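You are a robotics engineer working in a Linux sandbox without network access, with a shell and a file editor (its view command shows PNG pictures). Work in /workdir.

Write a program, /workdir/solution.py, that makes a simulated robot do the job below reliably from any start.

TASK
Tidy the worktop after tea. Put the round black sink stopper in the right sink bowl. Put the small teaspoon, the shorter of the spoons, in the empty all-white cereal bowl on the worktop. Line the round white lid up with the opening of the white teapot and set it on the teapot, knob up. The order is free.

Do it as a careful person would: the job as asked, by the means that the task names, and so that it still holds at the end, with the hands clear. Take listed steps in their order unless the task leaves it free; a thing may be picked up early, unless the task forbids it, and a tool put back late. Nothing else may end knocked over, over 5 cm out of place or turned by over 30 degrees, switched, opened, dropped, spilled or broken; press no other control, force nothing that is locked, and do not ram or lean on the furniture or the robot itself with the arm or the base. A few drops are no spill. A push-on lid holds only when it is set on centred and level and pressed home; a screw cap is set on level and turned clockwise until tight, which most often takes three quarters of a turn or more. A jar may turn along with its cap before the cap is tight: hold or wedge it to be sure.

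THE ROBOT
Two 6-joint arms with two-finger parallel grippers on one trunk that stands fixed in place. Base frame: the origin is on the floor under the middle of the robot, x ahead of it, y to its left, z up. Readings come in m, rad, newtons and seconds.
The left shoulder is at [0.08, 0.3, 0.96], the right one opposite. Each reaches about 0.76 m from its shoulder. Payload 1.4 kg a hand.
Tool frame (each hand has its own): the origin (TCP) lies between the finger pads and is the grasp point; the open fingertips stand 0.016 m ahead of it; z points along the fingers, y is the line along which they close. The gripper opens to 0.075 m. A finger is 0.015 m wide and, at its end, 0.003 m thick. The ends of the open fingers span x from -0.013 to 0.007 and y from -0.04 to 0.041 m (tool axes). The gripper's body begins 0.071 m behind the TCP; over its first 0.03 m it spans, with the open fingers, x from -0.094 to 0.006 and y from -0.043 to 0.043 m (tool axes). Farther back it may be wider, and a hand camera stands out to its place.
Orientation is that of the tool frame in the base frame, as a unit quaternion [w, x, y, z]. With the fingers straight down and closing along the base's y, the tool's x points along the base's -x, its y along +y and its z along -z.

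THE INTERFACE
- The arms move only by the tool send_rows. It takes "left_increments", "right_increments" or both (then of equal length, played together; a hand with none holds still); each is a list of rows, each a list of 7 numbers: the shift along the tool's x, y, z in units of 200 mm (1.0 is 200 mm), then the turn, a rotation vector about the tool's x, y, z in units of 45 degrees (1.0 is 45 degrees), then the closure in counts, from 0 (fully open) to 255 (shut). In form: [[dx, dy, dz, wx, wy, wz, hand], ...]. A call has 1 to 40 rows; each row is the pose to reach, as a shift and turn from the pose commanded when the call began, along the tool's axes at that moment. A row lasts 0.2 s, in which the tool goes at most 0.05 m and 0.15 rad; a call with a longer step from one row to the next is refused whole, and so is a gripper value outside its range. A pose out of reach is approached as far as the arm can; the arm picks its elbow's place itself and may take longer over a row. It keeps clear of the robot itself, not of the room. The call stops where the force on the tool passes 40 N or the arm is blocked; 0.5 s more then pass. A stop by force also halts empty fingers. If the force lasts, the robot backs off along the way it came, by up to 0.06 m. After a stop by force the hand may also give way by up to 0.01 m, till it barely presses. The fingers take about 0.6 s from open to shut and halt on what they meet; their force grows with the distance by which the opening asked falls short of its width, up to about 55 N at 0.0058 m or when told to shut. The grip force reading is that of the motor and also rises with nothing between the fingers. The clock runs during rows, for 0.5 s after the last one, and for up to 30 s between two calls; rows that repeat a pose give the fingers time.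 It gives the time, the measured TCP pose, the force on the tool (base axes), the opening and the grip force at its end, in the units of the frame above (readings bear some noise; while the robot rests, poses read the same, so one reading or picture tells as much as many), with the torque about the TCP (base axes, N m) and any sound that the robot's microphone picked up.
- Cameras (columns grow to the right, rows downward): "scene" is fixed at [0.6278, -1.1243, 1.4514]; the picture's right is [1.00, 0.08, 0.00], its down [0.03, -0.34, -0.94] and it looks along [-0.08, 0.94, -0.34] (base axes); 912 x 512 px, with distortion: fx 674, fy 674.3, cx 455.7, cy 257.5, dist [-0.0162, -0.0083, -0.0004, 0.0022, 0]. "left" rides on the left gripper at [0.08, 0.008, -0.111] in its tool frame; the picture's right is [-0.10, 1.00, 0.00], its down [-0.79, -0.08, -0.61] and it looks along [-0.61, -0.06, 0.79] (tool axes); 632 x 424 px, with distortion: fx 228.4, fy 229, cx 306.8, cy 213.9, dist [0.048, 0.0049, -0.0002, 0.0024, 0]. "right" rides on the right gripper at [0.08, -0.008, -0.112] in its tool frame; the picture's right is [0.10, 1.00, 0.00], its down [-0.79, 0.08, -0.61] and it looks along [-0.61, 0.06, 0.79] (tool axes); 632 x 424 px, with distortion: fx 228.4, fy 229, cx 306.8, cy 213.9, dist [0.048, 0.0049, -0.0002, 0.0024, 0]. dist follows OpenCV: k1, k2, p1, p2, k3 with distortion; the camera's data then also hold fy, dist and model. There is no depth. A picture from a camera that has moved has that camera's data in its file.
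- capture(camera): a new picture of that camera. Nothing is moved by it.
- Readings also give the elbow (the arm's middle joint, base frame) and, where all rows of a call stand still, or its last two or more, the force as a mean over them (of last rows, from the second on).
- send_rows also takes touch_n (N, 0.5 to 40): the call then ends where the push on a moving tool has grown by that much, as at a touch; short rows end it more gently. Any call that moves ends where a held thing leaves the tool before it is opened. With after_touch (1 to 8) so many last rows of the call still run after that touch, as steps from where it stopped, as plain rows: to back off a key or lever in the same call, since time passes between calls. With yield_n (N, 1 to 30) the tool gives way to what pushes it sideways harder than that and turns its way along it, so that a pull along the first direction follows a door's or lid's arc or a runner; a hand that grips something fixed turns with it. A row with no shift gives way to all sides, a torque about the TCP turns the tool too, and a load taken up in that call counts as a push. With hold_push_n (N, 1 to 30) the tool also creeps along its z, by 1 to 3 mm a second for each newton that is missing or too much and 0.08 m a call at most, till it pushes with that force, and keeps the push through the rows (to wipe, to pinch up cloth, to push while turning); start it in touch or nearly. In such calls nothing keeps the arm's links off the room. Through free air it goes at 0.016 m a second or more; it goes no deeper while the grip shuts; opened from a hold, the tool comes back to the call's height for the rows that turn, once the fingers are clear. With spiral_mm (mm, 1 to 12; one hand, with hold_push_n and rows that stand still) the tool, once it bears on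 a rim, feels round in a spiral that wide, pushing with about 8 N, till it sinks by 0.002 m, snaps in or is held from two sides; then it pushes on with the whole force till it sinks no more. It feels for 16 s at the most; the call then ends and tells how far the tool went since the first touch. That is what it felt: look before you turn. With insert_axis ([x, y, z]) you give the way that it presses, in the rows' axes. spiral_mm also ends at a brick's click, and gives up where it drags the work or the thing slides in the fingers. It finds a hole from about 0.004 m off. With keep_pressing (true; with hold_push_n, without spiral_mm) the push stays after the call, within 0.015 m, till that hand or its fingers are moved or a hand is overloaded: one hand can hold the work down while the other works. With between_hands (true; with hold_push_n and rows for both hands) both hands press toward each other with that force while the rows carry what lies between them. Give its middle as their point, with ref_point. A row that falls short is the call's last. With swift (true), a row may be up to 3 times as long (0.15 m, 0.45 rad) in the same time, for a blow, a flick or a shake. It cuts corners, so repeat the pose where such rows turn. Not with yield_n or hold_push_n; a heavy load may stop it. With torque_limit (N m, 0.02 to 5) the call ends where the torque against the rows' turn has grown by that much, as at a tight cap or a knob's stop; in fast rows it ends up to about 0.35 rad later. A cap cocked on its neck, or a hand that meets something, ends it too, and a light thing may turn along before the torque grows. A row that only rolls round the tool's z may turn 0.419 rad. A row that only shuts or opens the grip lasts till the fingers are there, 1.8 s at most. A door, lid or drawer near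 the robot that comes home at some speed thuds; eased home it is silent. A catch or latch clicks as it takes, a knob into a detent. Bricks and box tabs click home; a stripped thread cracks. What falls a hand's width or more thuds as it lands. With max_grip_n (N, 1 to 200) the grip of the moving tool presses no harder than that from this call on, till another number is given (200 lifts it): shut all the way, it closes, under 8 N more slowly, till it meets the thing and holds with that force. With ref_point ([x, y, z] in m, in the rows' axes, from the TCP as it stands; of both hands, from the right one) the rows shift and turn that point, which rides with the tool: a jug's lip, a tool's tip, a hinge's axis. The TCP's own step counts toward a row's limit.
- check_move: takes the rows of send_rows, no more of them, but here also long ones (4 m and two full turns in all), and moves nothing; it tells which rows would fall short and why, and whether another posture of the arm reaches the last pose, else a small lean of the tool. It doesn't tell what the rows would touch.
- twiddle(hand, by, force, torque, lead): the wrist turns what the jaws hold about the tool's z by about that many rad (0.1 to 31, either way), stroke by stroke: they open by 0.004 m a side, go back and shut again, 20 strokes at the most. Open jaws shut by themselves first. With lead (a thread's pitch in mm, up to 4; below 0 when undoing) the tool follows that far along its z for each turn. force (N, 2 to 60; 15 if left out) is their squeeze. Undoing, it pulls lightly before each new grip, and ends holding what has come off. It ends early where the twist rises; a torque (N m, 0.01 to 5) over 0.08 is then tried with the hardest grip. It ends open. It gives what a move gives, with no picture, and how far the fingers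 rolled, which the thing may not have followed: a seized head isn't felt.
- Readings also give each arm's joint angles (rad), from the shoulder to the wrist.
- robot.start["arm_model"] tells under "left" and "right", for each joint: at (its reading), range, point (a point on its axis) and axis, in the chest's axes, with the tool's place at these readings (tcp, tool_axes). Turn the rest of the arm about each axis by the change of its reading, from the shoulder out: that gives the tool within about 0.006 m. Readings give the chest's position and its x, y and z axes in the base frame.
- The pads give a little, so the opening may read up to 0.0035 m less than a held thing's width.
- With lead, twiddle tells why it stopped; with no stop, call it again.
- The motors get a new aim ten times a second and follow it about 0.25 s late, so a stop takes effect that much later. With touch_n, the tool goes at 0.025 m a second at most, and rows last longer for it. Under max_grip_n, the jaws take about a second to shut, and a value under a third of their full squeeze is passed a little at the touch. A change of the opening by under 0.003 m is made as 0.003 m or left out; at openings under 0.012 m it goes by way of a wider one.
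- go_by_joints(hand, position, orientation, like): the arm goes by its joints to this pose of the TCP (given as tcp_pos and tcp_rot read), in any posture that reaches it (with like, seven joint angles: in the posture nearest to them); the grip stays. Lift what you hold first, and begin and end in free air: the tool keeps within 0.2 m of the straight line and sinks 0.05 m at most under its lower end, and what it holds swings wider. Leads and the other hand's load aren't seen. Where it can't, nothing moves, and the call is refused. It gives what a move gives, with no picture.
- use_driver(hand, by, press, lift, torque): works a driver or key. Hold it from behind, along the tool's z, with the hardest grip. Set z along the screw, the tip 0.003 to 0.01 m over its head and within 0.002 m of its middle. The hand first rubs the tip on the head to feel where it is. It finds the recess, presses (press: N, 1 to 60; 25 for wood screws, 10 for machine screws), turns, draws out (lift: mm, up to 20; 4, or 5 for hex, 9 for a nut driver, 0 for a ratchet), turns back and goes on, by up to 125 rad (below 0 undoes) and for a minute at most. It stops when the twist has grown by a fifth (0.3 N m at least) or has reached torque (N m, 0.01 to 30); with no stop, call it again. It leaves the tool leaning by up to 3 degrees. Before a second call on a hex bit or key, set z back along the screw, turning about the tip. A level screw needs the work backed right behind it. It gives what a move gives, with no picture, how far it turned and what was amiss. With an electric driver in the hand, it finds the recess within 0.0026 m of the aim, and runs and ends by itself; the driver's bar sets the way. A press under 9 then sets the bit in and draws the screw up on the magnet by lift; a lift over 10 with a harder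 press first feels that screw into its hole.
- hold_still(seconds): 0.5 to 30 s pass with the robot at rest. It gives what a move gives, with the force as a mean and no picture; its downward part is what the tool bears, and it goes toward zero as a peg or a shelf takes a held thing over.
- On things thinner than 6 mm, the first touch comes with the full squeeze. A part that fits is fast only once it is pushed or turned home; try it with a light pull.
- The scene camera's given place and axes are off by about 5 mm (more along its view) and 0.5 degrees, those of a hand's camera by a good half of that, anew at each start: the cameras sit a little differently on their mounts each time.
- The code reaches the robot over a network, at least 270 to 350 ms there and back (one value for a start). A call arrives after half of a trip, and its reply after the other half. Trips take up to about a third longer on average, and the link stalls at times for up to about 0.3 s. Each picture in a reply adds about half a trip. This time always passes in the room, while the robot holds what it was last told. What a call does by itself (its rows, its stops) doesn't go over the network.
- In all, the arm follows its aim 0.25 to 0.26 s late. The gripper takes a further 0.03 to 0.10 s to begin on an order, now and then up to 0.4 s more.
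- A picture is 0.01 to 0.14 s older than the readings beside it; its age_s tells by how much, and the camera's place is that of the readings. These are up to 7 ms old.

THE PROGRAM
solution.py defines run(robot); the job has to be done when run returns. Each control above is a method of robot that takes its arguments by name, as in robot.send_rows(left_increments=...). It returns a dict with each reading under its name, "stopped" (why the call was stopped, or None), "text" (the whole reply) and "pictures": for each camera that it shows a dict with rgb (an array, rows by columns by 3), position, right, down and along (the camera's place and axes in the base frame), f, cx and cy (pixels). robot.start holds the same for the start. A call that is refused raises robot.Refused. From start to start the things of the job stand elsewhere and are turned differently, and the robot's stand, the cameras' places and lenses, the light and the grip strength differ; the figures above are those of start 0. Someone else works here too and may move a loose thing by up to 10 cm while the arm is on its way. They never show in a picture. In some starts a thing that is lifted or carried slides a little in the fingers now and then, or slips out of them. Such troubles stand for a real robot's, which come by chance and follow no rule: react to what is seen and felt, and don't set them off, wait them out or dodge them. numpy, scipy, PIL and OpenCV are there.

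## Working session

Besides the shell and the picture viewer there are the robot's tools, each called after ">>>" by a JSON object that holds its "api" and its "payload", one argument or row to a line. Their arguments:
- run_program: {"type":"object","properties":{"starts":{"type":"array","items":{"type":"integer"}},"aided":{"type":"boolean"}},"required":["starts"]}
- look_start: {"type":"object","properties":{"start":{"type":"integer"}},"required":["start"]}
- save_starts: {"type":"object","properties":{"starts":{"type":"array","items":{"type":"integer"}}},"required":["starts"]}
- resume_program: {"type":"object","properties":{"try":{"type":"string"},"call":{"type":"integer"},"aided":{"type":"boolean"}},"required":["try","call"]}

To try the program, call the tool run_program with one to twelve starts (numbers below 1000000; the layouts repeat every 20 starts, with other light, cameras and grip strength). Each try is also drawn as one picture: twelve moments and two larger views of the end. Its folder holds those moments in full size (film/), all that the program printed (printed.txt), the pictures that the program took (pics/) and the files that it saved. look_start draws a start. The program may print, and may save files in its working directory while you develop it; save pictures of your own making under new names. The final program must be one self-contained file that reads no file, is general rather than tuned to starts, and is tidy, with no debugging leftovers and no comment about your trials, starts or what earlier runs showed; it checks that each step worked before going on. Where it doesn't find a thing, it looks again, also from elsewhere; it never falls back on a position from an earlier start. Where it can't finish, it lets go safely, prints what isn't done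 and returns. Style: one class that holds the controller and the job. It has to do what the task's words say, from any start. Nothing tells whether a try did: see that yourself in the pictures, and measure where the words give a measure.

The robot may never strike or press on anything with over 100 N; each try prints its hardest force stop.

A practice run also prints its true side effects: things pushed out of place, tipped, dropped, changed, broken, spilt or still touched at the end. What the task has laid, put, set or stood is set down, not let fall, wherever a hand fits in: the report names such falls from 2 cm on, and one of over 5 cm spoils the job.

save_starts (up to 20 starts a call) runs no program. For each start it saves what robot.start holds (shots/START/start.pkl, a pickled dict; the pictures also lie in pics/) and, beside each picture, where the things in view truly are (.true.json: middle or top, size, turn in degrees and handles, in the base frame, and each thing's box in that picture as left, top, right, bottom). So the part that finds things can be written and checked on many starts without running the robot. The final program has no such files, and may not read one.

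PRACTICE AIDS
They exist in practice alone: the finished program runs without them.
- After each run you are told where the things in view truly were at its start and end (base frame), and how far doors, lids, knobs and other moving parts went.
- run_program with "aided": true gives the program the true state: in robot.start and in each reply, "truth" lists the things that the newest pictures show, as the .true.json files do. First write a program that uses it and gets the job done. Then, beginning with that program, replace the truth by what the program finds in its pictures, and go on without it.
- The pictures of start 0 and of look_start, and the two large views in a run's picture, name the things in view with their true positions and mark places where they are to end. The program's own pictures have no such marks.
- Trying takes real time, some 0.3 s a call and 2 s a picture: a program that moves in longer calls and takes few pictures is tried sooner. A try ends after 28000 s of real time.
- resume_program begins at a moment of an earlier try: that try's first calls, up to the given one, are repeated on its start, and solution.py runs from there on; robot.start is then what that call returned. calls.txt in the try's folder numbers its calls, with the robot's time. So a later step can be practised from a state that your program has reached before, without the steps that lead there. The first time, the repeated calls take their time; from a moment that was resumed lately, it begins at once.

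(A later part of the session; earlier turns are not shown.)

>>> {"api": "run_program", "payload": {
  "starts": [9000,9122,9244,9366,9488,9510,9632,9754,9876,9998]
}}

```text
start 9000: the program ran to its end; ended at 325 s after 146 calls; force stops 0; side effects: none; picture: runs/039_start9000/film.png
truly, at the start (base frame, m): sink stopper middle [0.427, 0.199, 0.918], turned 68.0 degrees; teaspoon middle [0.532, -0.207, 0.917], turned -73.0 degrees; cereal bowl middle [0.7, -0.18, 0.944], turned -90.0 degrees; teapot lid middle [0.436, -0.019, 0.93], turned -46.0 degrees; teapot middle [0.696, -0.01, 0.969], turned 0.0 degrees; dishwasher program dial middle [0.39, -0.221, 0.777], turned to 0.0 degrees (shut 0.0, open 240.0); dishwasher power button middle [0.399, -0.163, 0.771], slid to -0.0 (shut 0.0, open 0.002); dishwasher start button middle [0.399, -0.499, 0.771], slid to -0.0 (shut 0.0, open 0.002); dirty mug middle [0.53, -0.518, 0.957], turned -90.0 degrees; right sink cupboard door middle [0.411, 0.219, 0.495], turned to 0.0 degrees (shut 0.0, open 100.0); dirty mug middle [0.51, -0.668, 0.957], turned -90.0 degrees; dirty fork middle [0.672, -0.49, 0.921], turned -86.0 degrees; dishwasher door middle [0.436, -0.261, 0.467], turned to -0.0 degrees (shut 0.0, open 88.0)
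truly, at the end (base frame, m): sink stopper middle [0.601, 0.279, 0.694], turned -180.0 degrees; right sink bowl top [0.675, 0.277, 0.686], turned -90.0 degrees; teaspoon middle [0.729, -0.178, 0.957], turned -156.0 degrees; cereal bowl middle [0.7, -0.18, 0.944], turned -90.0 degrees; teapot lid middle [0.699, -0.013, 1.039], turned -50.0 degrees; teapot middle [0.696, -0.01, 0.969], turned 0.0 degrees; dirty mug middle [0.53, -0.518, 0.957], turned -90.0 degrees; dishwasher start button middle [0.399, -0.499, 0.771], slid to -0.0 (shut 0.0, open 0.002); dishwasher program dial middle [0.39, -0.221, 0.777], turned to 0.0 degrees (shut 0.0, open 240.0); dishwasher power button middle [0.399, -0.163, 0.771], slid to -0.0 (shut 0.0, open 0.002); dirty mug middle [0.51, -0.668, 0.957], turned -90.0 degrees
truly, parts that move: dishwasher program dial turns from 0 (shut) to 240 (open) degrees: 0 at the start, 0 to 0 on the way, 0 at the end; dishwasher power button slides from 0 (shut) to 2 (open) mm: -0 at the start, -0 to -0 on the way, -0 at the end; dishwasher start button slides from 0 (shut) to 2 (open) mm: -0 at the start, -0 to -0 on the way, -0 at the end; right sink cupboard door turns from 0 (shut) to 100 (open) degrees: 0 at the start, 0 to 0 on the way, 0 at the end; dishwasher door turns from 0 (shut) to 88 (open) degrees: -0 at the start, -0 to -0 on the way, -0 at the end; tap spout turns from -50 (shut) to 50 (open) degrees: 50 at the start, 50 to 50 on the way, 50 at the end; soap pump slides from 0 (shut) to 14 (open) mm: -0 at the start, -0 to -0 on the way, -0 at the end; soap pump collar turns from 0 (shut) to 70 (open) degrees: 0 at the start, 0 to 0 on the way, 0 at the end
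Done.

start 9122: the program ran to its end; ended at 319 s after 143 calls; force stops 0; side effects: none; picture: runs/039_start9122/film.png
truly, at the start (base frame, m): sink stopper middle [0.432, 0.053, 0.918], turned -115.0 degrees; teaspoon middle [0.53, -0.291, 0.917], turned 86.0 degrees; cereal bowl middle [0.7, -0.28, 0.944], turned -90.0 degrees; teapot lid middle [0.424, -0.09, 0.93], turned 57.0 degrees; teapot middle [0.709, -0.091, 0.969], turned -177.0 degrees; dishwasher program dial middle [0.39, -0.321, 0.777], turned to 0.0 degrees (shut 0.0, open 240.0); dishwasher power button middle [0.399, -0.263, 0.771], slid to -0.0 (shut 0.0, open 0.002); dishwasher start button middle [0.399, -0.599, 0.771], slid to -0.0 (shut 0.0, open 0.002); dirty mug middle [0.53, -0.618, 0.957], turned -90.0 degrees; left sink cupboard door middle [0.411, 0.473, 0.495], turned to 0.0 degrees (shut 0.0, open 88.0); right sink cupboard door middle [0.411, 0.119, 0.495], turned to 0.0 degrees (shut 0.0, open 100.0); dishwasher door middle [0.436, -0.361, 0.467], turned to -0.0 degrees (shut 0.0, open 88.0)
truly, at the end (base frame, m): sink stopper middle [0.605, 0.135, 0.694], turned -162.0 degrees; right sink bowl top [0.675, 0.177, 0.686], turned -90.0 degrees; teaspoon middle [0.729, -0.282, 0.957], turned 166.0 degrees; cereal bowl middle [0.7, -0.28, 0.944], turned -90.0 degrees; teapot lid middle [0.707, -0.093, 1.039], turned 96.0 degrees; teapot middle [0.709, -0.091, 0.969], turned -176.0 degrees; dishwasher program dial middle [0.39, -0.321, 0.777], turned to 0.0 degrees (shut 0.0, open 240.0); dishwasher power button middle [0.399, -0.263, 0.771], slid to -0.0 (shut 0.0, open 0.002); dirty mug middle [0.53, -0.618, 0.957], turned -90.0 degrees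; dishwasher start button middle [0.399, -0.599, 0.771], slid to -0.0 (shut 0.0, open 0.002)
truly, parts that move: dishwasher program dial turns from 0 (shut) to 240 (open) degrees: 0 at the start, 0 to 0 on the way, 0 at the end; dishwasher power button slides from 0 (shut) to 2 (open) mm: -0 at the start, -0 to -0 on the way, -0 at the end; dishwasher start button slides from 0 (shut) to 2 (open) mm: -0 at the start, -0 to -0 on the way, -0 at the end; left sink cupboard door turns from 0 (shut) to 88 (open) degrees: 0 at the start, 0 to 0 on the way, 0 at the end; right sink cupboard door turns from 0 (shut) to 100 (open) degrees: 0 at the start, 0 to 0 on the way, 0 at the end; dishwasher door turns from 0 (shut) to 88 (open) degrees: -0 at the start, -0 to -0 on the way, -0 at the end; tap spout turns from -50 (shut) to 50 (open) degrees: 50 at the start, 50 to 50 on the way, 50 at the end; tap lever turns from 0 (shut) to 30 (open) degrees: 0 at the start, 0 to 0 on the way, 0 at the end
Done.

start 9244: the program ran to its end; ended at 323 s after 146 calls; force stops 0; side effects: none; picture: runs/039_start9244/film.png
truly, at the start (base frame, m): sink stopper middle [0.444, 0.302, 0.918], turned 108.0 degrees; teaspoon middle [0.432, -0.146, 0.917], turned 127.0 degrees; cereal bowl middle [0.614, -0.223, 0.944], turned -94.0 degrees; teapot lid middle [0.451, 0.028, 0.93], turned -98.0 degrees; teapot middle [0.696, -0.01, 0.969], turned 0.0 degrees; dishwasher program dial middle [0.39, -0.221, 0.777], turned to 0.0 degrees (shut 0.0, open 240.0); dishwasher power button middle [0.399, -0.163, 0.771], slid to -0.0 (shut 0.0, open 0.002); dishwasher start button middle [0.399, -0.499, 0.771], slid to -0.0 (shut 0.0, open 0.002); dirty mug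 middle [0.53, -0.518, 0.957], turned -90.0 degrees; dirty mug middle [0.51, -0.668, 0.957], turned -90.0 degrees; right sink cupboard door middle [0.411, 0.219, 0.495], turned to 0.0 degrees (shut 0.0, open 100.0); dirty fork middle [0.672, -0.49, 0.921], turned -86.0 degrees; dishwasher door middle [0.436, -0.261, 0.467], turned to -0.0 degrees (shut 0.0, open 88.0)
truly, at the end (base frame, m): sink stopper middle [0.588, 0.318, 0.694], turned 165.0 degrees; right sink bowl top [0.675, 0.277, 0.686], turned -90.0 degrees; cereal bowl middle [0.614, -0.223, 0.944], turned -94.0 degrees; teapot lid middle [0.702, -0.011, 1.039], turned -54.0 degrees; teapot middle [0.696, -0.01, 0.969], turned 0.0 degrees; dirty mug middle [0.53, -0.518, 0.957], turned -90.0 degrees; dishwasher program dial middle [0.39, -0.221, 0.777], turned to 0.0 degrees (shut 0.0, open 240.0); dishwasher start button middle [0.399, -0.499, 0.771], slid to -0.0 (shut 0.0, open 0.002); dishwasher power button middle [0.399, -0.163, 0.771], slid to -0.0 (shut 0.0, open 0.002); dirty mug middle [0.51, -0.668, 0.957], turned -90.0 degrees
truly, parts that move: dishwasher program dial turns from 0 (shut) to 240 (open) degrees: 0 at the start, 0 to 0 on the way, 0 at the end; dishwasher power button slides from 0 (shut) to 2 (open) mm: -0 at the start, -0 to -0 on the way, -0 at the end; dishwasher start button slides from 0 (shut) to 2 (open) mm: -0 at the start, -0 to -0 on the way, -0 at the end; right sink cupboard door turns from 0 (shut) to 100 (open) degrees: 0 at the start, 0 to 0 on the way, 0 at the end; dishwasher door turns from 0 (shut) to 88 (open) degrees: -0 at the start, -0 to -0 on the way, -0 at the end; tap spout turns from -50 (shut) to 50 (open) degrees: 50 at the start, 50 to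 50 on the way, 50 at the end; tap lever turns from 0 (shut) to 30 (open) degrees: 0 at the start, 0 to 0 on the way, 0 at the end; tap heat knob turns from 0 (shut) to 60 (open) degrees: 0 at the start, 0 to 0 on the way, 0 at the end
Done.

start 9366: the program ran to its end; ended at 336 s after 148 calls; force stops 0; side effects: none; picture: runs/039_start9366/film.png
truly, at the start (base frame, m): sink stopper middle [0.479, 0.287, 0.918], turned 57.0 degrees; teaspoon middle [0.472, -0.263, 0.917], turned -74.0 degrees; cereal bowl middle [0.689, -0.246, 0.944], turned 85.0 degrees; teapot lid middle [0.526, 0.014, 0.93], turned 163.0 degrees; teapot middle [0.739, -0.027, 0.969], turned -12.0 degrees; dishwasher program dial middle [0.44, -0.271, 0.777], turned to 0.0 degrees (shut 0.0, open 240.0); dishwasher power button middle [0.449, -0.213, 0.771], slid to -0.0 (shut 0.0, open 0.002); dishwasher start button middle [0.449, -0.549, 0.771], slid to -0.0 (shut 0.0, open 0.002); dirty mug middle [0.58, -0.568, 0.957], turned -90.0 degrees; right sink cupboard door middle [0.461, 0.169, 0.495], turned to 0.0 degrees (shut 0.0, open 100.0)
truly, at the end (base frame, m): sink stopper middle [0.656, 0.192, 0.694], turned 20.0 degrees; right sink bowl top [0.725, 0.227, 0.686], turned -90.0 degrees; cereal bowl middle [0.689, -0.246, 0.944], turned 85.0 degrees; teapot lid middle [0.744, -0.031, 1.039], turned -177.0 degrees; teapot middle [0.739, -0.027, 0.969], turned -12.0 degrees; dishwasher program dial middle [0.44, -0.271, 0.777], turned to 0.0 degrees (shut 0.0, open 240.0); dishwasher power button middle [0.449, -0.213, 0.771], slid to -0.0 (shut 0.0, open 0.002); dirty mug middle [0.58, -0.568, 0.957], turned -90.0 degrees; dishwasher start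 button middle [0.449, -0.549, 0.771], slid to -0.0 (shut 0.0, open 0.002)
truly, parts that move: dishwasher program dial turns from 0 (shut) to 240 (open) degrees: 0 at the start, 0 to 0 on the way, 0 at the end; dishwasher power button slides from 0 (shut) to 2 (open) mm: -0 at the start, -0 to -0 on the way, -0 at the end; dishwasher start button slides from 0 (shut) to 2 (open) mm: -0 at the start, -0 to -0 on the way, -0 at the end; right sink cupboard door turns from 0 (shut) to 100 (open) degrees: 0 at the start, 0 to 0 on the way, 0 at the end; tap lever turns from 0 (shut) to 30 (open) degrees: 0 at the start, 0 to 0 on the way, 0 at the end; soap pump slides from 0 (shut) to 14 (open) mm: -0 at the start, -0 to -0 on the way, -0 at the end; tap heat knob turns from 0 (shut) to 60 (open) degrees: 0 at the start, 0 to 0 on the way, 0 at the end; soap pump collar turns from 0 (shut) to 70 (open) degrees: 0 at the start, 0 to 0 on the way, 0 at the end
Done.

start 9488: the program ran to its end; ended at 317 s after 143 calls; force stops 0; side effects: none; picture: runs/039_start9488/film.png
truly, at the start (base frame, m): sink stopper middle [0.431, 0.184, 0.918], turned 134.0 degrees; right sink bowl top [0.675, 0.277, 0.686], turned -90.0 degrees; teaspoon middle [0.515, -0.164, 0.917], turned -92.0 degrees; cereal bowl middle [0.66, -0.201, 0.944], turned 94.0 degrees; teapot lid middle [0.457, -0.025, 0.93], turned 9.0 degrees; teapot middle [0.696, -0.01, 0.969], turned 0.0 degrees; dishwasher program dial middle [0.39, -0.221, 0.777], turned to 0.0 degrees (shut 0.0, open 240.0); dishwasher power button middle [0.399, -0.163, 0.771], slid to -0.0 (shut 0.0, open 0.002); dishwasher start button middle [0.399, -0.499, 0.771], slid to -0.0 (shut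 0.0, open 0.002); dirty mug middle [0.53, -0.518, 0.957], turned -90.0 degrees; right sink cupboard door middle [0.411, 0.219, 0.495], turned to 0.0 degrees (shut 0.0, open 100.0); dirty mug middle [0.51, -0.668, 0.957], turned -90.0 degrees; dirty fork middle [0.672, -0.49, 0.921], turned -86.0 degrees; dishwasher door middle [0.436, -0.261, 0.467], turned to -0.0 degrees (shut 0.0, open 88.0)
truly, at the end (base frame, m): sink stopper middle [0.595, 0.313, 0.694], turned 165.0 degrees; right sink bowl top [0.675, 0.277, 0.686], turned -90.0 degrees; teaspoon middle [0.69, -0.202, 0.957], turned -161.0 degrees; cereal bowl middle [0.66, -0.201, 0.944], turned 94.0 degrees; teapot lid middle [0.698, -0.01, 1.039], turned 45.0 degrees; teapot middle [0.696, -0.01, 0.969], turned 0.0 degrees; dirty mug middle [0.53, -0.518, 0.957], turned -90.0 degrees; dishwasher start button middle [0.399, -0.499, 0.771], slid to -0.0 (shut 0.0, open 0.002); dishwasher program dial middle [0.39, -0.221, 0.777], turned to 0.0 degrees (shut 0.0, open 240.0); dishwasher power button middle [0.399, -0.163, 0.771], slid to -0.0 (shut 0.0, open 0.002); dirty mug middle [0.51, -0.668, 0.957], turned -90.0 degrees
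truly, parts that move: dishwasher program dial turns from 0 (shut) to 240 (open) degrees: 0 at the start, 0 to 0 on the way, 0 at the end; dishwasher power button slides from 0 (shut) to 2 (open) mm: -0 at the start, -0 to -0 on the way, -0 at the end; dishwasher start button slides from 0 (shut) to 2 (open) mm: -0 at the start, -0 to -0 on the way, -0 at the end; right sink cupboard door turns from 0 (shut) to 100 (open) degrees: 0 at the start, 0 to 0 on the way, 0 at the end; dishwasher door turns from 0 (shut) to 88 (open) degrees: -0 at the start, -0 to -0 on the way, -0 at the end; tap spout turns from -50 (shut) to 50 (open) degrees: 50 at the start, 50 to 50 on the way, 50 at the end; soap pump slides from 0 (shut) to 14 (open) mm: -0 at the start, -0 to -0 on the way, -0 at the end; soap pump collar turns from 0 (shut) to 70 (open) degrees: 0 at the start, 0 to 0 on the way, 0 at the end
Done.

start 9510: the program ran to its end; ended at 320 s after 145 calls; force stops 0; side effects: none; picture: runs/039_start9510/film.png
truly, at the start (base frame, m): sink stopper middle [0.421, 0.276, 0.918], turned -163.0 degrees; teaspoon middle [0.452, -0.228, 0.917], turned -119.0 degrees; cereal bowl middle [0.646, -0.27, 0.944], turned 82.0 degrees; teapot lid middle [0.445, -0.005, 0.93], turned -161.0 degrees; teapot middle [0.739, -0.061, 0.969], turned 176.0 degrees; dishwasher program dial middle [0.39, -0.271, 0.777], turned to 0.0 degrees (shut 0.0, open 240.0); dishwasher start button middle [0.399, -0.549, 0.771], slid to -0.0 (shut 0.0, open 0.002); dirty mug middle [0.53, -0.568, 0.957], turned -90.0 degrees; right sink cupboard door middle [0.411, 0.169, 0.495], turned to 0.0 degrees (shut 0.0, open 100.0); dishwasher door middle [0.436,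 -0.311, 0.467], turned to -0.0 degrees (shut 0.0, open 88.0); dirty fork middle [0.672, -0.54, 0.921], turned -86.0 degrees
truly, at the end (base frame, m): sink stopper middle [0.602, 0.187, 0.694], turned -165.0 degrees; right sink bowl top [0.675, 0.227, 0.686], turned -90.0 degrees; cereal bowl middle [0.646, -0.27, 0.944], turned 82.0 degrees; teapot lid middle [0.736, -0.063, 1.039], turned -137.0 degrees; teapot middle [0.739, -0.061, 0.969], turned 177.0 degrees; dishwasher program dial middle [0.39, -0.271, 0.777], turned to 0.0 degrees (shut 0.0, open 240.0); dirty mug middle [0.53, -0.568, 0.957], turned -90.0 degrees; dishwasher power button middle [0.399, -0.213, 0.771], slid to -0.0 (shut 0.0, open 0.002); dishwasher start button middle [0.399, -0.549, 0.771], slid to -0.0 (shut 0.0, open 0.002); dirty mug middle [0.51, -0.718, 0.957], turned -90.0 degrees
truly, parts that move: dishwasher program dial turns from 0 (shut) to 240 (open) degrees: 0 at the start, 0 to 0 on the way, 0 at the end; dishwasher start button slides from 0 (shut) to 2 (open) mm: -0 at the start, -0 to -0 on the way, -0 at the end; right sink cupboard door turns from 0 (shut) to 100 (open) degrees: 0 at the start, 0 to 0 on the way, 0 at the end; dishwasher door turns from 0 (shut) to 88 (open) degrees: -0 at the start, -0 to -0 on the way, -0 at the end; disposer button slides from 0 (shut) to 6 (open) mm: -0 at the start, -0 to -0 on the way, -0 at the end; dishwasher power button slides from 0 (shut) to 2 (open) mm: -0 at the start, -0 to -0 on the way, -0 at the end; tap spout turns from -50 (shut) to 50 (open) degrees: 50 at the start, 50 to 50 on the way, 50 at the end; tap lever turns from 0 (shut) to 30 (open) degrees: 0 at the start, 0 to 0 on the way, 0 at the end
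Done.

start 9632: the program ran to its end; ended at 294 s after 136 calls; force stops 0; side effects: none; picture: runs/039_start9632/film.png
truly, at the start (base frame, m): sink stopper middle [0.394, 0.309, 0.918], turned 5.0 degrees; teaspoon middle [0.365, -0.156, 0.917], turned -121.0 degrees; cereal bowl middle [0.602, -0.216, 0.944], turned -171.0 degrees; teapot lid middle [0.403, 0.096, 0.93], turned 45.0 degrees; teapot middle [0.646, 0.04, 0.969], turned 0.0 degrees; dirty mug middle [0.48, -0.468, 0.957], turned -90.0 degrees; dirty mug middle [0.46, -0.618, 0.957], turned -90.0 degrees; dishwasher start button middle [0.349, -0.449, 0.771], slid to -0.0 (shut 0.0, open 0.002); dishwasher program dial middle [0.34, -0.171, 0.777], turned to 0.0 degrees (shut 0.0, open 240.0); dishwasher power button middle [0.349, -0.113, 0.771], slid to -0.0 (shut 0.0, open 0.002)
truly, at the end (base frame, m): sink stopper middle [0.544, 0.326, 0.694], turned 0.0 degrees; right sink bowl top [0.625, 0.327, 0.686], turned -90.0 degrees; cereal bowl middle [0.602, -0.216, 0.944], turned -170.0 degrees; teapot lid middle [0.649, 0.041, 1.039], turned 61.0 degrees; teapot middle [0.646, 0.04, 0.969], turned 0.0 degrees; dirty mug middle [0.48, -0.468, 0.957], turned -90.0 degrees; dishwasher start button middle [0.349, -0.449, 0.771], slid to -0.0 (shut 0.0, open 0.002); dirty mug middle [0.46, -0.618, 0.957], turned -90.0 degrees; dishwasher program dial middle [0.34, -0.171, 0.777], turned to 0.0 degrees (shut 0.0, open 240.0); dishwasher power button middle [0.349, -0.113, 0.771], slid to -0.0 (shut 0.0, open 0.002); dirty fork middle [0.622, -0.44, 0.921], turned -86.0 degrees; dirty spoon middle [0.668, -0.445, 0.919], turned -95.0 degrees
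truly, parts that move: dishwasher start button slides from 0 (shut) to 2 (open) mm: -0 at the start, -0 to -0 on the way, -0 at the end; dishwasher program dial turns from 0 (shut) to 240 (open) degrees: 0 at the start, 0 to 0 on the way, 0 at the end; dishwasher power button slides from 0 (shut) to 2 (open) mm: -0 at the start, -0 to -0 on the way, -0 at the end; disposer button slides from 0 (shut) to 6 (open) mm: -0 at the start, -0 to -0 on the way, -0 at the end; tap spout turns from -50 (shut) to 50 (open) degrees: 50 at the start, 50 to 50 on the way, 50 at the end; soap pump slides from 0 (shut) to 14 (open) mm: -0 at the start, -0 to -0 on the way, -0 at the end; soap pump collar turns from 0 (shut) to 70 (open) degrees: 0 at the start, 0 to 0 on the way, 0 at the end; tap heat knob turns from 0 (shut) to 60 (open) degrees: 0 at the start, 0 to 0 on the way, 0 at the end
Done.

start 9754: the program ran to its end; ended at 329 s after 150 calls; force stops 0; side effects: none; picture: runs/039_start9754/film.png
truly, at the start (base frame, m): sink stopper middle [0.416, 0.218, 0.918], turned 5.0 degrees; right sink bowl top [0.675, 0.277, 0.686], turned -90.0 degrees; teaspoon middle [0.464, -0.22, 0.917], turned -51.0 degrees; cereal bowl middle [0.619, -0.203, 0.944], turned -82.0 degrees; teapot lid middle [0.446, -0.07, 0.93], turned -172.0 degrees; teapot middle [0.676, 0.013, 0.969], turned 165.0 degrees; dishwasher program dial middle [0.39, -0.221, 0.777], turned to 0.0 degrees (shut 0.0, open 240.0); dishwasher power button middle [0.399, -0.163, 0.771], slid to -0.0 (shut 0.0, open 0.002); dishwasher start button middle [0.399, -0.499, 0.771], slid to -0.0 (shut 0.0, open 0.002); dirty mug middle [0.53, -0.518, 0.957], turned -90.0 degrees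; right sink cupboard door middle [0.411, 0.219, 0.495], turned to 0.0 degrees (shut 0.0, open 100.0); dirty mug middle [0.51, -0.668, 0.957], turned -90.0 degrees; dirty fork middle [0.672, -0.49, 0.921], turned -86.0 degrees; dishwasher door middle [0.436, -0.261, 0.467], turned to -0.0 degrees (shut 0.0, open 88.0)
truly, at the end (base frame, m): sink stopper middle [0.6, 0.242, 0.694], turned 3.0 degrees; right sink bowl top [0.675, 0.277, 0.686], turned -90.0 degrees; teaspoon middle [0.639, -0.185, 0.957], turned -126.0 degrees; cereal bowl middle [0.619, -0.203, 0.944], turned -82.0 degrees; teapot lid middle [0.672, 0.013, 1.039], turned -140.0 degrees; teapot middle [0.676, 0.013, 0.969], turned 165.0 degrees; dirty mug middle [0.53, -0.518, 0.957], turned -90.0 degrees; dishwasher start button middle [0.399, -0.499, 0.771], slid to -0.0 (shut 0.0, open 0.002); dishwasher program dial middle [0.39, -0.221, 0.777], turned to 0.0 degrees (shut 0.0, open 240.0); dishwasher power button middle [0.399, -0.163, 0.771], slid to -0.0 (shut 0.0, open 0.002); dirty mug middle [0.51, -0.668, 0.957], turned -90.0 degrees
truly, parts that move: dishwasher program dial turns from 0 (shut) to 240 (open) degrees: 0 at the start, 0 to 0 on the way, 0 at the end; dishwasher power button slides from 0 (shut) to 2 (open) mm: -0 at the start, -0 to -0 on the way, -0 at the end; dishwasher start button slides from 0 (shut) to 2 (open) mm: -0 at the start, -0 to -0 on the way, -0 at the end; right sink cupboard door turns from 0 (shut) to 100 (open) degrees: 0 at the start, 0 to 0 on the way, 0 at the end; dishwasher door turns from 0 (shut) to 88 (open) degrees: -0 at the start, -0 to -0 on the way, -0 at the end; tap spout turns from -50 (shut) to 50 (open) degrees: 50 at the start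, 50 to 50 on the way, 50 at the end; soap pump slides from 0 (shut) to 14 (open) mm: -0 at the start, -0 to -0 on the way, -0 at the end; soap pump collar turns from 0 (shut) to 70 (open) degrees: 0 at the start, 0 to 0 on the way, 0 at the end
Done.

start 9876: the program ran to its end; ended at 446 s after 194 calls; force stops 0; side effects: none; picture: runs/039_start9876/film.png
truly, at the start (base frame, m): sink stopper middle [0.402, 0.206, 0.918], turned 6.0 degrees; right sink bowl top [0.625, 0.277, 0.686], turned -90.0 degrees; teaspoon middle [0.401, -0.193, 0.917], turned -101.0 degrees; cereal bowl middle [0.571, -0.219, 0.944], turned 8.0 degrees; teapot lid middle [0.444, 0.018, 0.93], turned 162.0 degrees; teapot middle [0.644, -0.01, 0.969], turned 175.0 degrees; dirty mug middle [0.48, -0.518, 0.957], turned -90.0 degrees; dishwasher start button middle [0.349, -0.499, 0.771], slid to -0.0 (shut 0.0, open 0.002); dirty mug middle [0.46, -0.668, 0.957], turned -90.0 degrees; dishwasher program dial middle [0.34, -0.221, 0.777], turned to 0.0 degrees (shut 0.0, open 240.0); dirty fork middle [0.622, -0.49, 0.921], turned -86.0 degrees; dishwasher power button middle [0.349, -0.163, 0.771], slid to -0.0 (shut 0.0, open 0.002); dirty spoon middle [0.668, -0.495, 0.919], turned -95.0 degrees
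truly, at the end (base frame, m): sink stopper middle [0.539, 0.239, 0.694], turned 15.0 degrees; right sink bowl top [0.625, 0.277, 0.686], turned -90.0 degrees; teaspoon middle [0.587, -0.197, 0.957], turned -121.0 degrees; cereal bowl middle [0.571, -0.219, 0.944], turned 8.0 degrees; teapot lid middle [0.638, -0.007, 1.039], turned 177.0 degrees; teapot middle [0.643, -0.01, 0.969], turned 176.0 degrees; dirty mug middle [0.48, -0.518, 0.957], turned -90.0 degrees; dishwasher start button middle [0.349, -0.499, 0.771], slid to -0.0 (shut 0.0, open 0.002); dishwasher program dial middle [0.34, -0.221, 0.777], turned to 0.0 degrees (shut 0.0, open 240.0); dirty mug middle [0.46, -0.668, 0.957], turned -90.0 degrees; dishwasher power button middle [0.349, -0.163, 0.771], slid to -0.0 (shut 0.0, open 0.002); dirty fork middle [0.622, -0.49, 0.921], turned -86.0 degrees
truly, parts that move: dishwasher start button slides from 0 (shut) to 2 (open) mm: -0 at the start, -0 to -0 on the way, -0 at the end; dishwasher program dial turns from 0 (shut) to 240 (open) degrees: 0 at the start, 0 to 0 on the way, 0 at the end; dishwasher power button slides from 0 (shut) to 2 (open) mm: -0 at the start, -0 to -0 on the way, -0 at the end; disposer button slides from 0 (shut) to 6 (open) mm: -0 at the start, -0 to -0 on the way, -0 at the end; tap spout turns from -50 (shut) to 50 (open) degrees: 50 at the start, 50 to 50 on the way, 50 at the end; soap pump slides from 0 (shut) to 14 (open) mm: -0 at the start, -0 to -0 on the way, -0 at the end; soap pump collar turns from 0 (shut) to 70 (open) degrees: 0 at the start, 0 to 0 on the way, 0 at the end; tap lever turns from 0 (shut) to 30 (open) degrees: 0 at the start, 0 to 0 on the way, 0 at the end
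Done.

start 9998: the program ran to its end; ended at 307 s after 143 calls; force stops 0; side effects: none; picture: runs/039_start9998/film.png
truly, at the start (base frame, m): sink stopper middle [0.426, 0.192, 0.918], turned -125.0 degrees; teaspoon middle [0.465, -0.26, 0.917], turned -66.0 degrees; cereal bowl middle [0.642, -0.324, 0.944], turned 105.0 degrees; teapot lid middle [0.43, -0.037, 0.93], turned 77.0 degrees; teapot middle [0.678, -0.08, 0.969], turned 171.0 degrees; dishwasher program dial middle [0.39, -0.321, 0.777], turned to 0.0 degrees (shut 0.0, open 240.0); dishwasher power button middle [0.399, -0.263, 0.771], slid to -0.0 (shut 0.0, open 0.002); dishwasher start button middle [0.399, -0.599, 0.771], slid to -0.0 (shut 0.0, open 0.002); dirty mug middle [0.53, -0.618, 0.957], turned -90.0 degrees; left sink cupboard door middle [0.411, 0.473, 0.495], turned to 0.0 degrees (shut 0.0, open 88.0); dishwasher door middle [0.436, -0.361, 0.467], turned to -0.0 degrees (shut 0.0, open 88.0); right sink cupboard door middle [0.411, 0.119, 0.495], turned to 0.0 degrees (shut 0.0, open 100.0)
truly, at the end (base frame, m): sink stopper middle [0.6, 0.135, 0.694], turned -165.0 degrees; right sink bowl top [0.675, 0.177, 0.686], turned -90.0 degrees; teaspoon middle [0.666, -0.313, 0.957], turned -142.0 degrees; cereal bowl middle [0.642, -0.324, 0.944], turned 105.0 degrees; teapot lid middle [0.675, -0.078, 1.039], turned 104.0 degrees; teapot middle [0.678, -0.08, 0.969], turned 171.0 degrees; dishwasher program dial middle [0.39, -0.321, 0.777], turned to 0.0 degrees (shut 0.0, open 240.0); dishwasher power button middle [0.399, -0.263, 0.771], slid to -0.0 (shut 0.0, open 0.002); dirty mug middle [0.53, -0.618, 0.957], turned -90.0 degrees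; dishwasher start button middle [0.399, -0.599, 0.771], slid to -0.0 (shut 0.0, open 0.002)
truly, parts that move: dishwasher program dial turns from 0 (shut) to 240 (open) degrees: 0 at the start, 0 to 0 on the way, 0 at the end; dishwasher power button slides from 0 (shut) to 2 (open) mm: -0 at the start, -0 to -0 on the way, -0 at the end; dishwasher start button slides from 0 (shut) to 2 (open) mm: -0 at the start, -0 to -0 on the way, -0 at the end; left sink cupboard door turns from 0 (shut) to 88 (open) degrees: 0 at the start, 0 to 0 on the way, 0 at the end; dishwasher door turns from 0 (shut) to 88 (open) degrees: -0 at the start, -0 to -0 on the way, -0 at the end; right sink cupboard door turns from 0 (shut) to 100 (open) degrees: 0 at the start, 0 to 0 on the way, 0 at the end; disposer button slides from 0 (shut) to 6 (open) mm: -0 at the start, -0 to -0 on the way, -0 at the end; tap spout turns from -50 (shut) to 50 (open) degrees: 50 at the start, 50 to 50 on the way, 50 at the end
Done.
```

```bash
cd /workdir; cmp solution.py solution_clean_v7.py && echo same; wc -l solution.py; cd dev; cat ends.py; python ends.py 39
```

```text
same
1521 solution.py
# python ends.py run [starts] : the program's own check pictures (stopper, spoon, lid) of each try
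from t14 import *
import glob,json,sys
rows=[]
def crop(f,j,p,half):
    v=Record(pos=np.array(j['position']),axes=np.array([j['right'],j['down'],j['along']]),dist=j['dist'],fx=j['f'],fy=j['fy'],cx=j['cx'],cy=j['cy'])
    c=project(v,p); h=half*v.fx/((p-v.pos)@v.axes[2]); im=cv2.imread(f); k=70/h
    M=np.array([[-k,0,70+k*c[0]],[0,-k,70+k*c[1]]]); return cv2.warpAffine(im,M,(140,140),flags=cv2.INTER_CUBIC)
for d in sorted(glob.glob(f'/workdir/runs/{int(sys.argv[1]):03d}_start*')):
    s=int(d.split('start')[-1]); J=world(s%20)
    if sys.argv[2:] and str(s) not in sys.argv[2:]: continue
    P=[(f,json.load(open(f[:-3]+'json'))) for f in sorted(glob.glob(d+'/pics/*.png')) if 'scene' not in f]
    if len(P)<12: continue
    def last(test,at=None): return [x for x in P if test(np.array(x[1]['position'])) and (at is None or unit(at-x[1]['position'])@x[1]['along']>.62)][-1]
    b=J.things['bowl'].place; t=J.things['teapot'].place; k=J.sink
    a=last(lambda p:np.linalg.norm((p-k)[:2])<.17 and p[2]<1.0)
    e=last(lambda p:unit(p-b)[2]>.7 and np.linalg.norm(p-b)<.36 and np.linalg.norm((p-b)[:2])<.2,b)
    ims=[(255*(crop(*a,np.array([k[0]-.07,k[1],.69]),.12)/255)**.6).astype(np.uint8),crop(*e,b+.04*UP,.11),crop(*P[-1],t+.115*UP,.07)]
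    im=np.hstack(ims); cv2.putText(im,str(s),(2,14),0,.5,(0,255,255),1); rows.append(np.pad(im,((2,2),(4,4),(0,0))))
while len(rows)%3: rows.append(0*rows[0])
cv2.imwrite('m.png',np.vstack([np.hstack(rows[i:i+3]) for i in range(0,len(rows),3)]))
```

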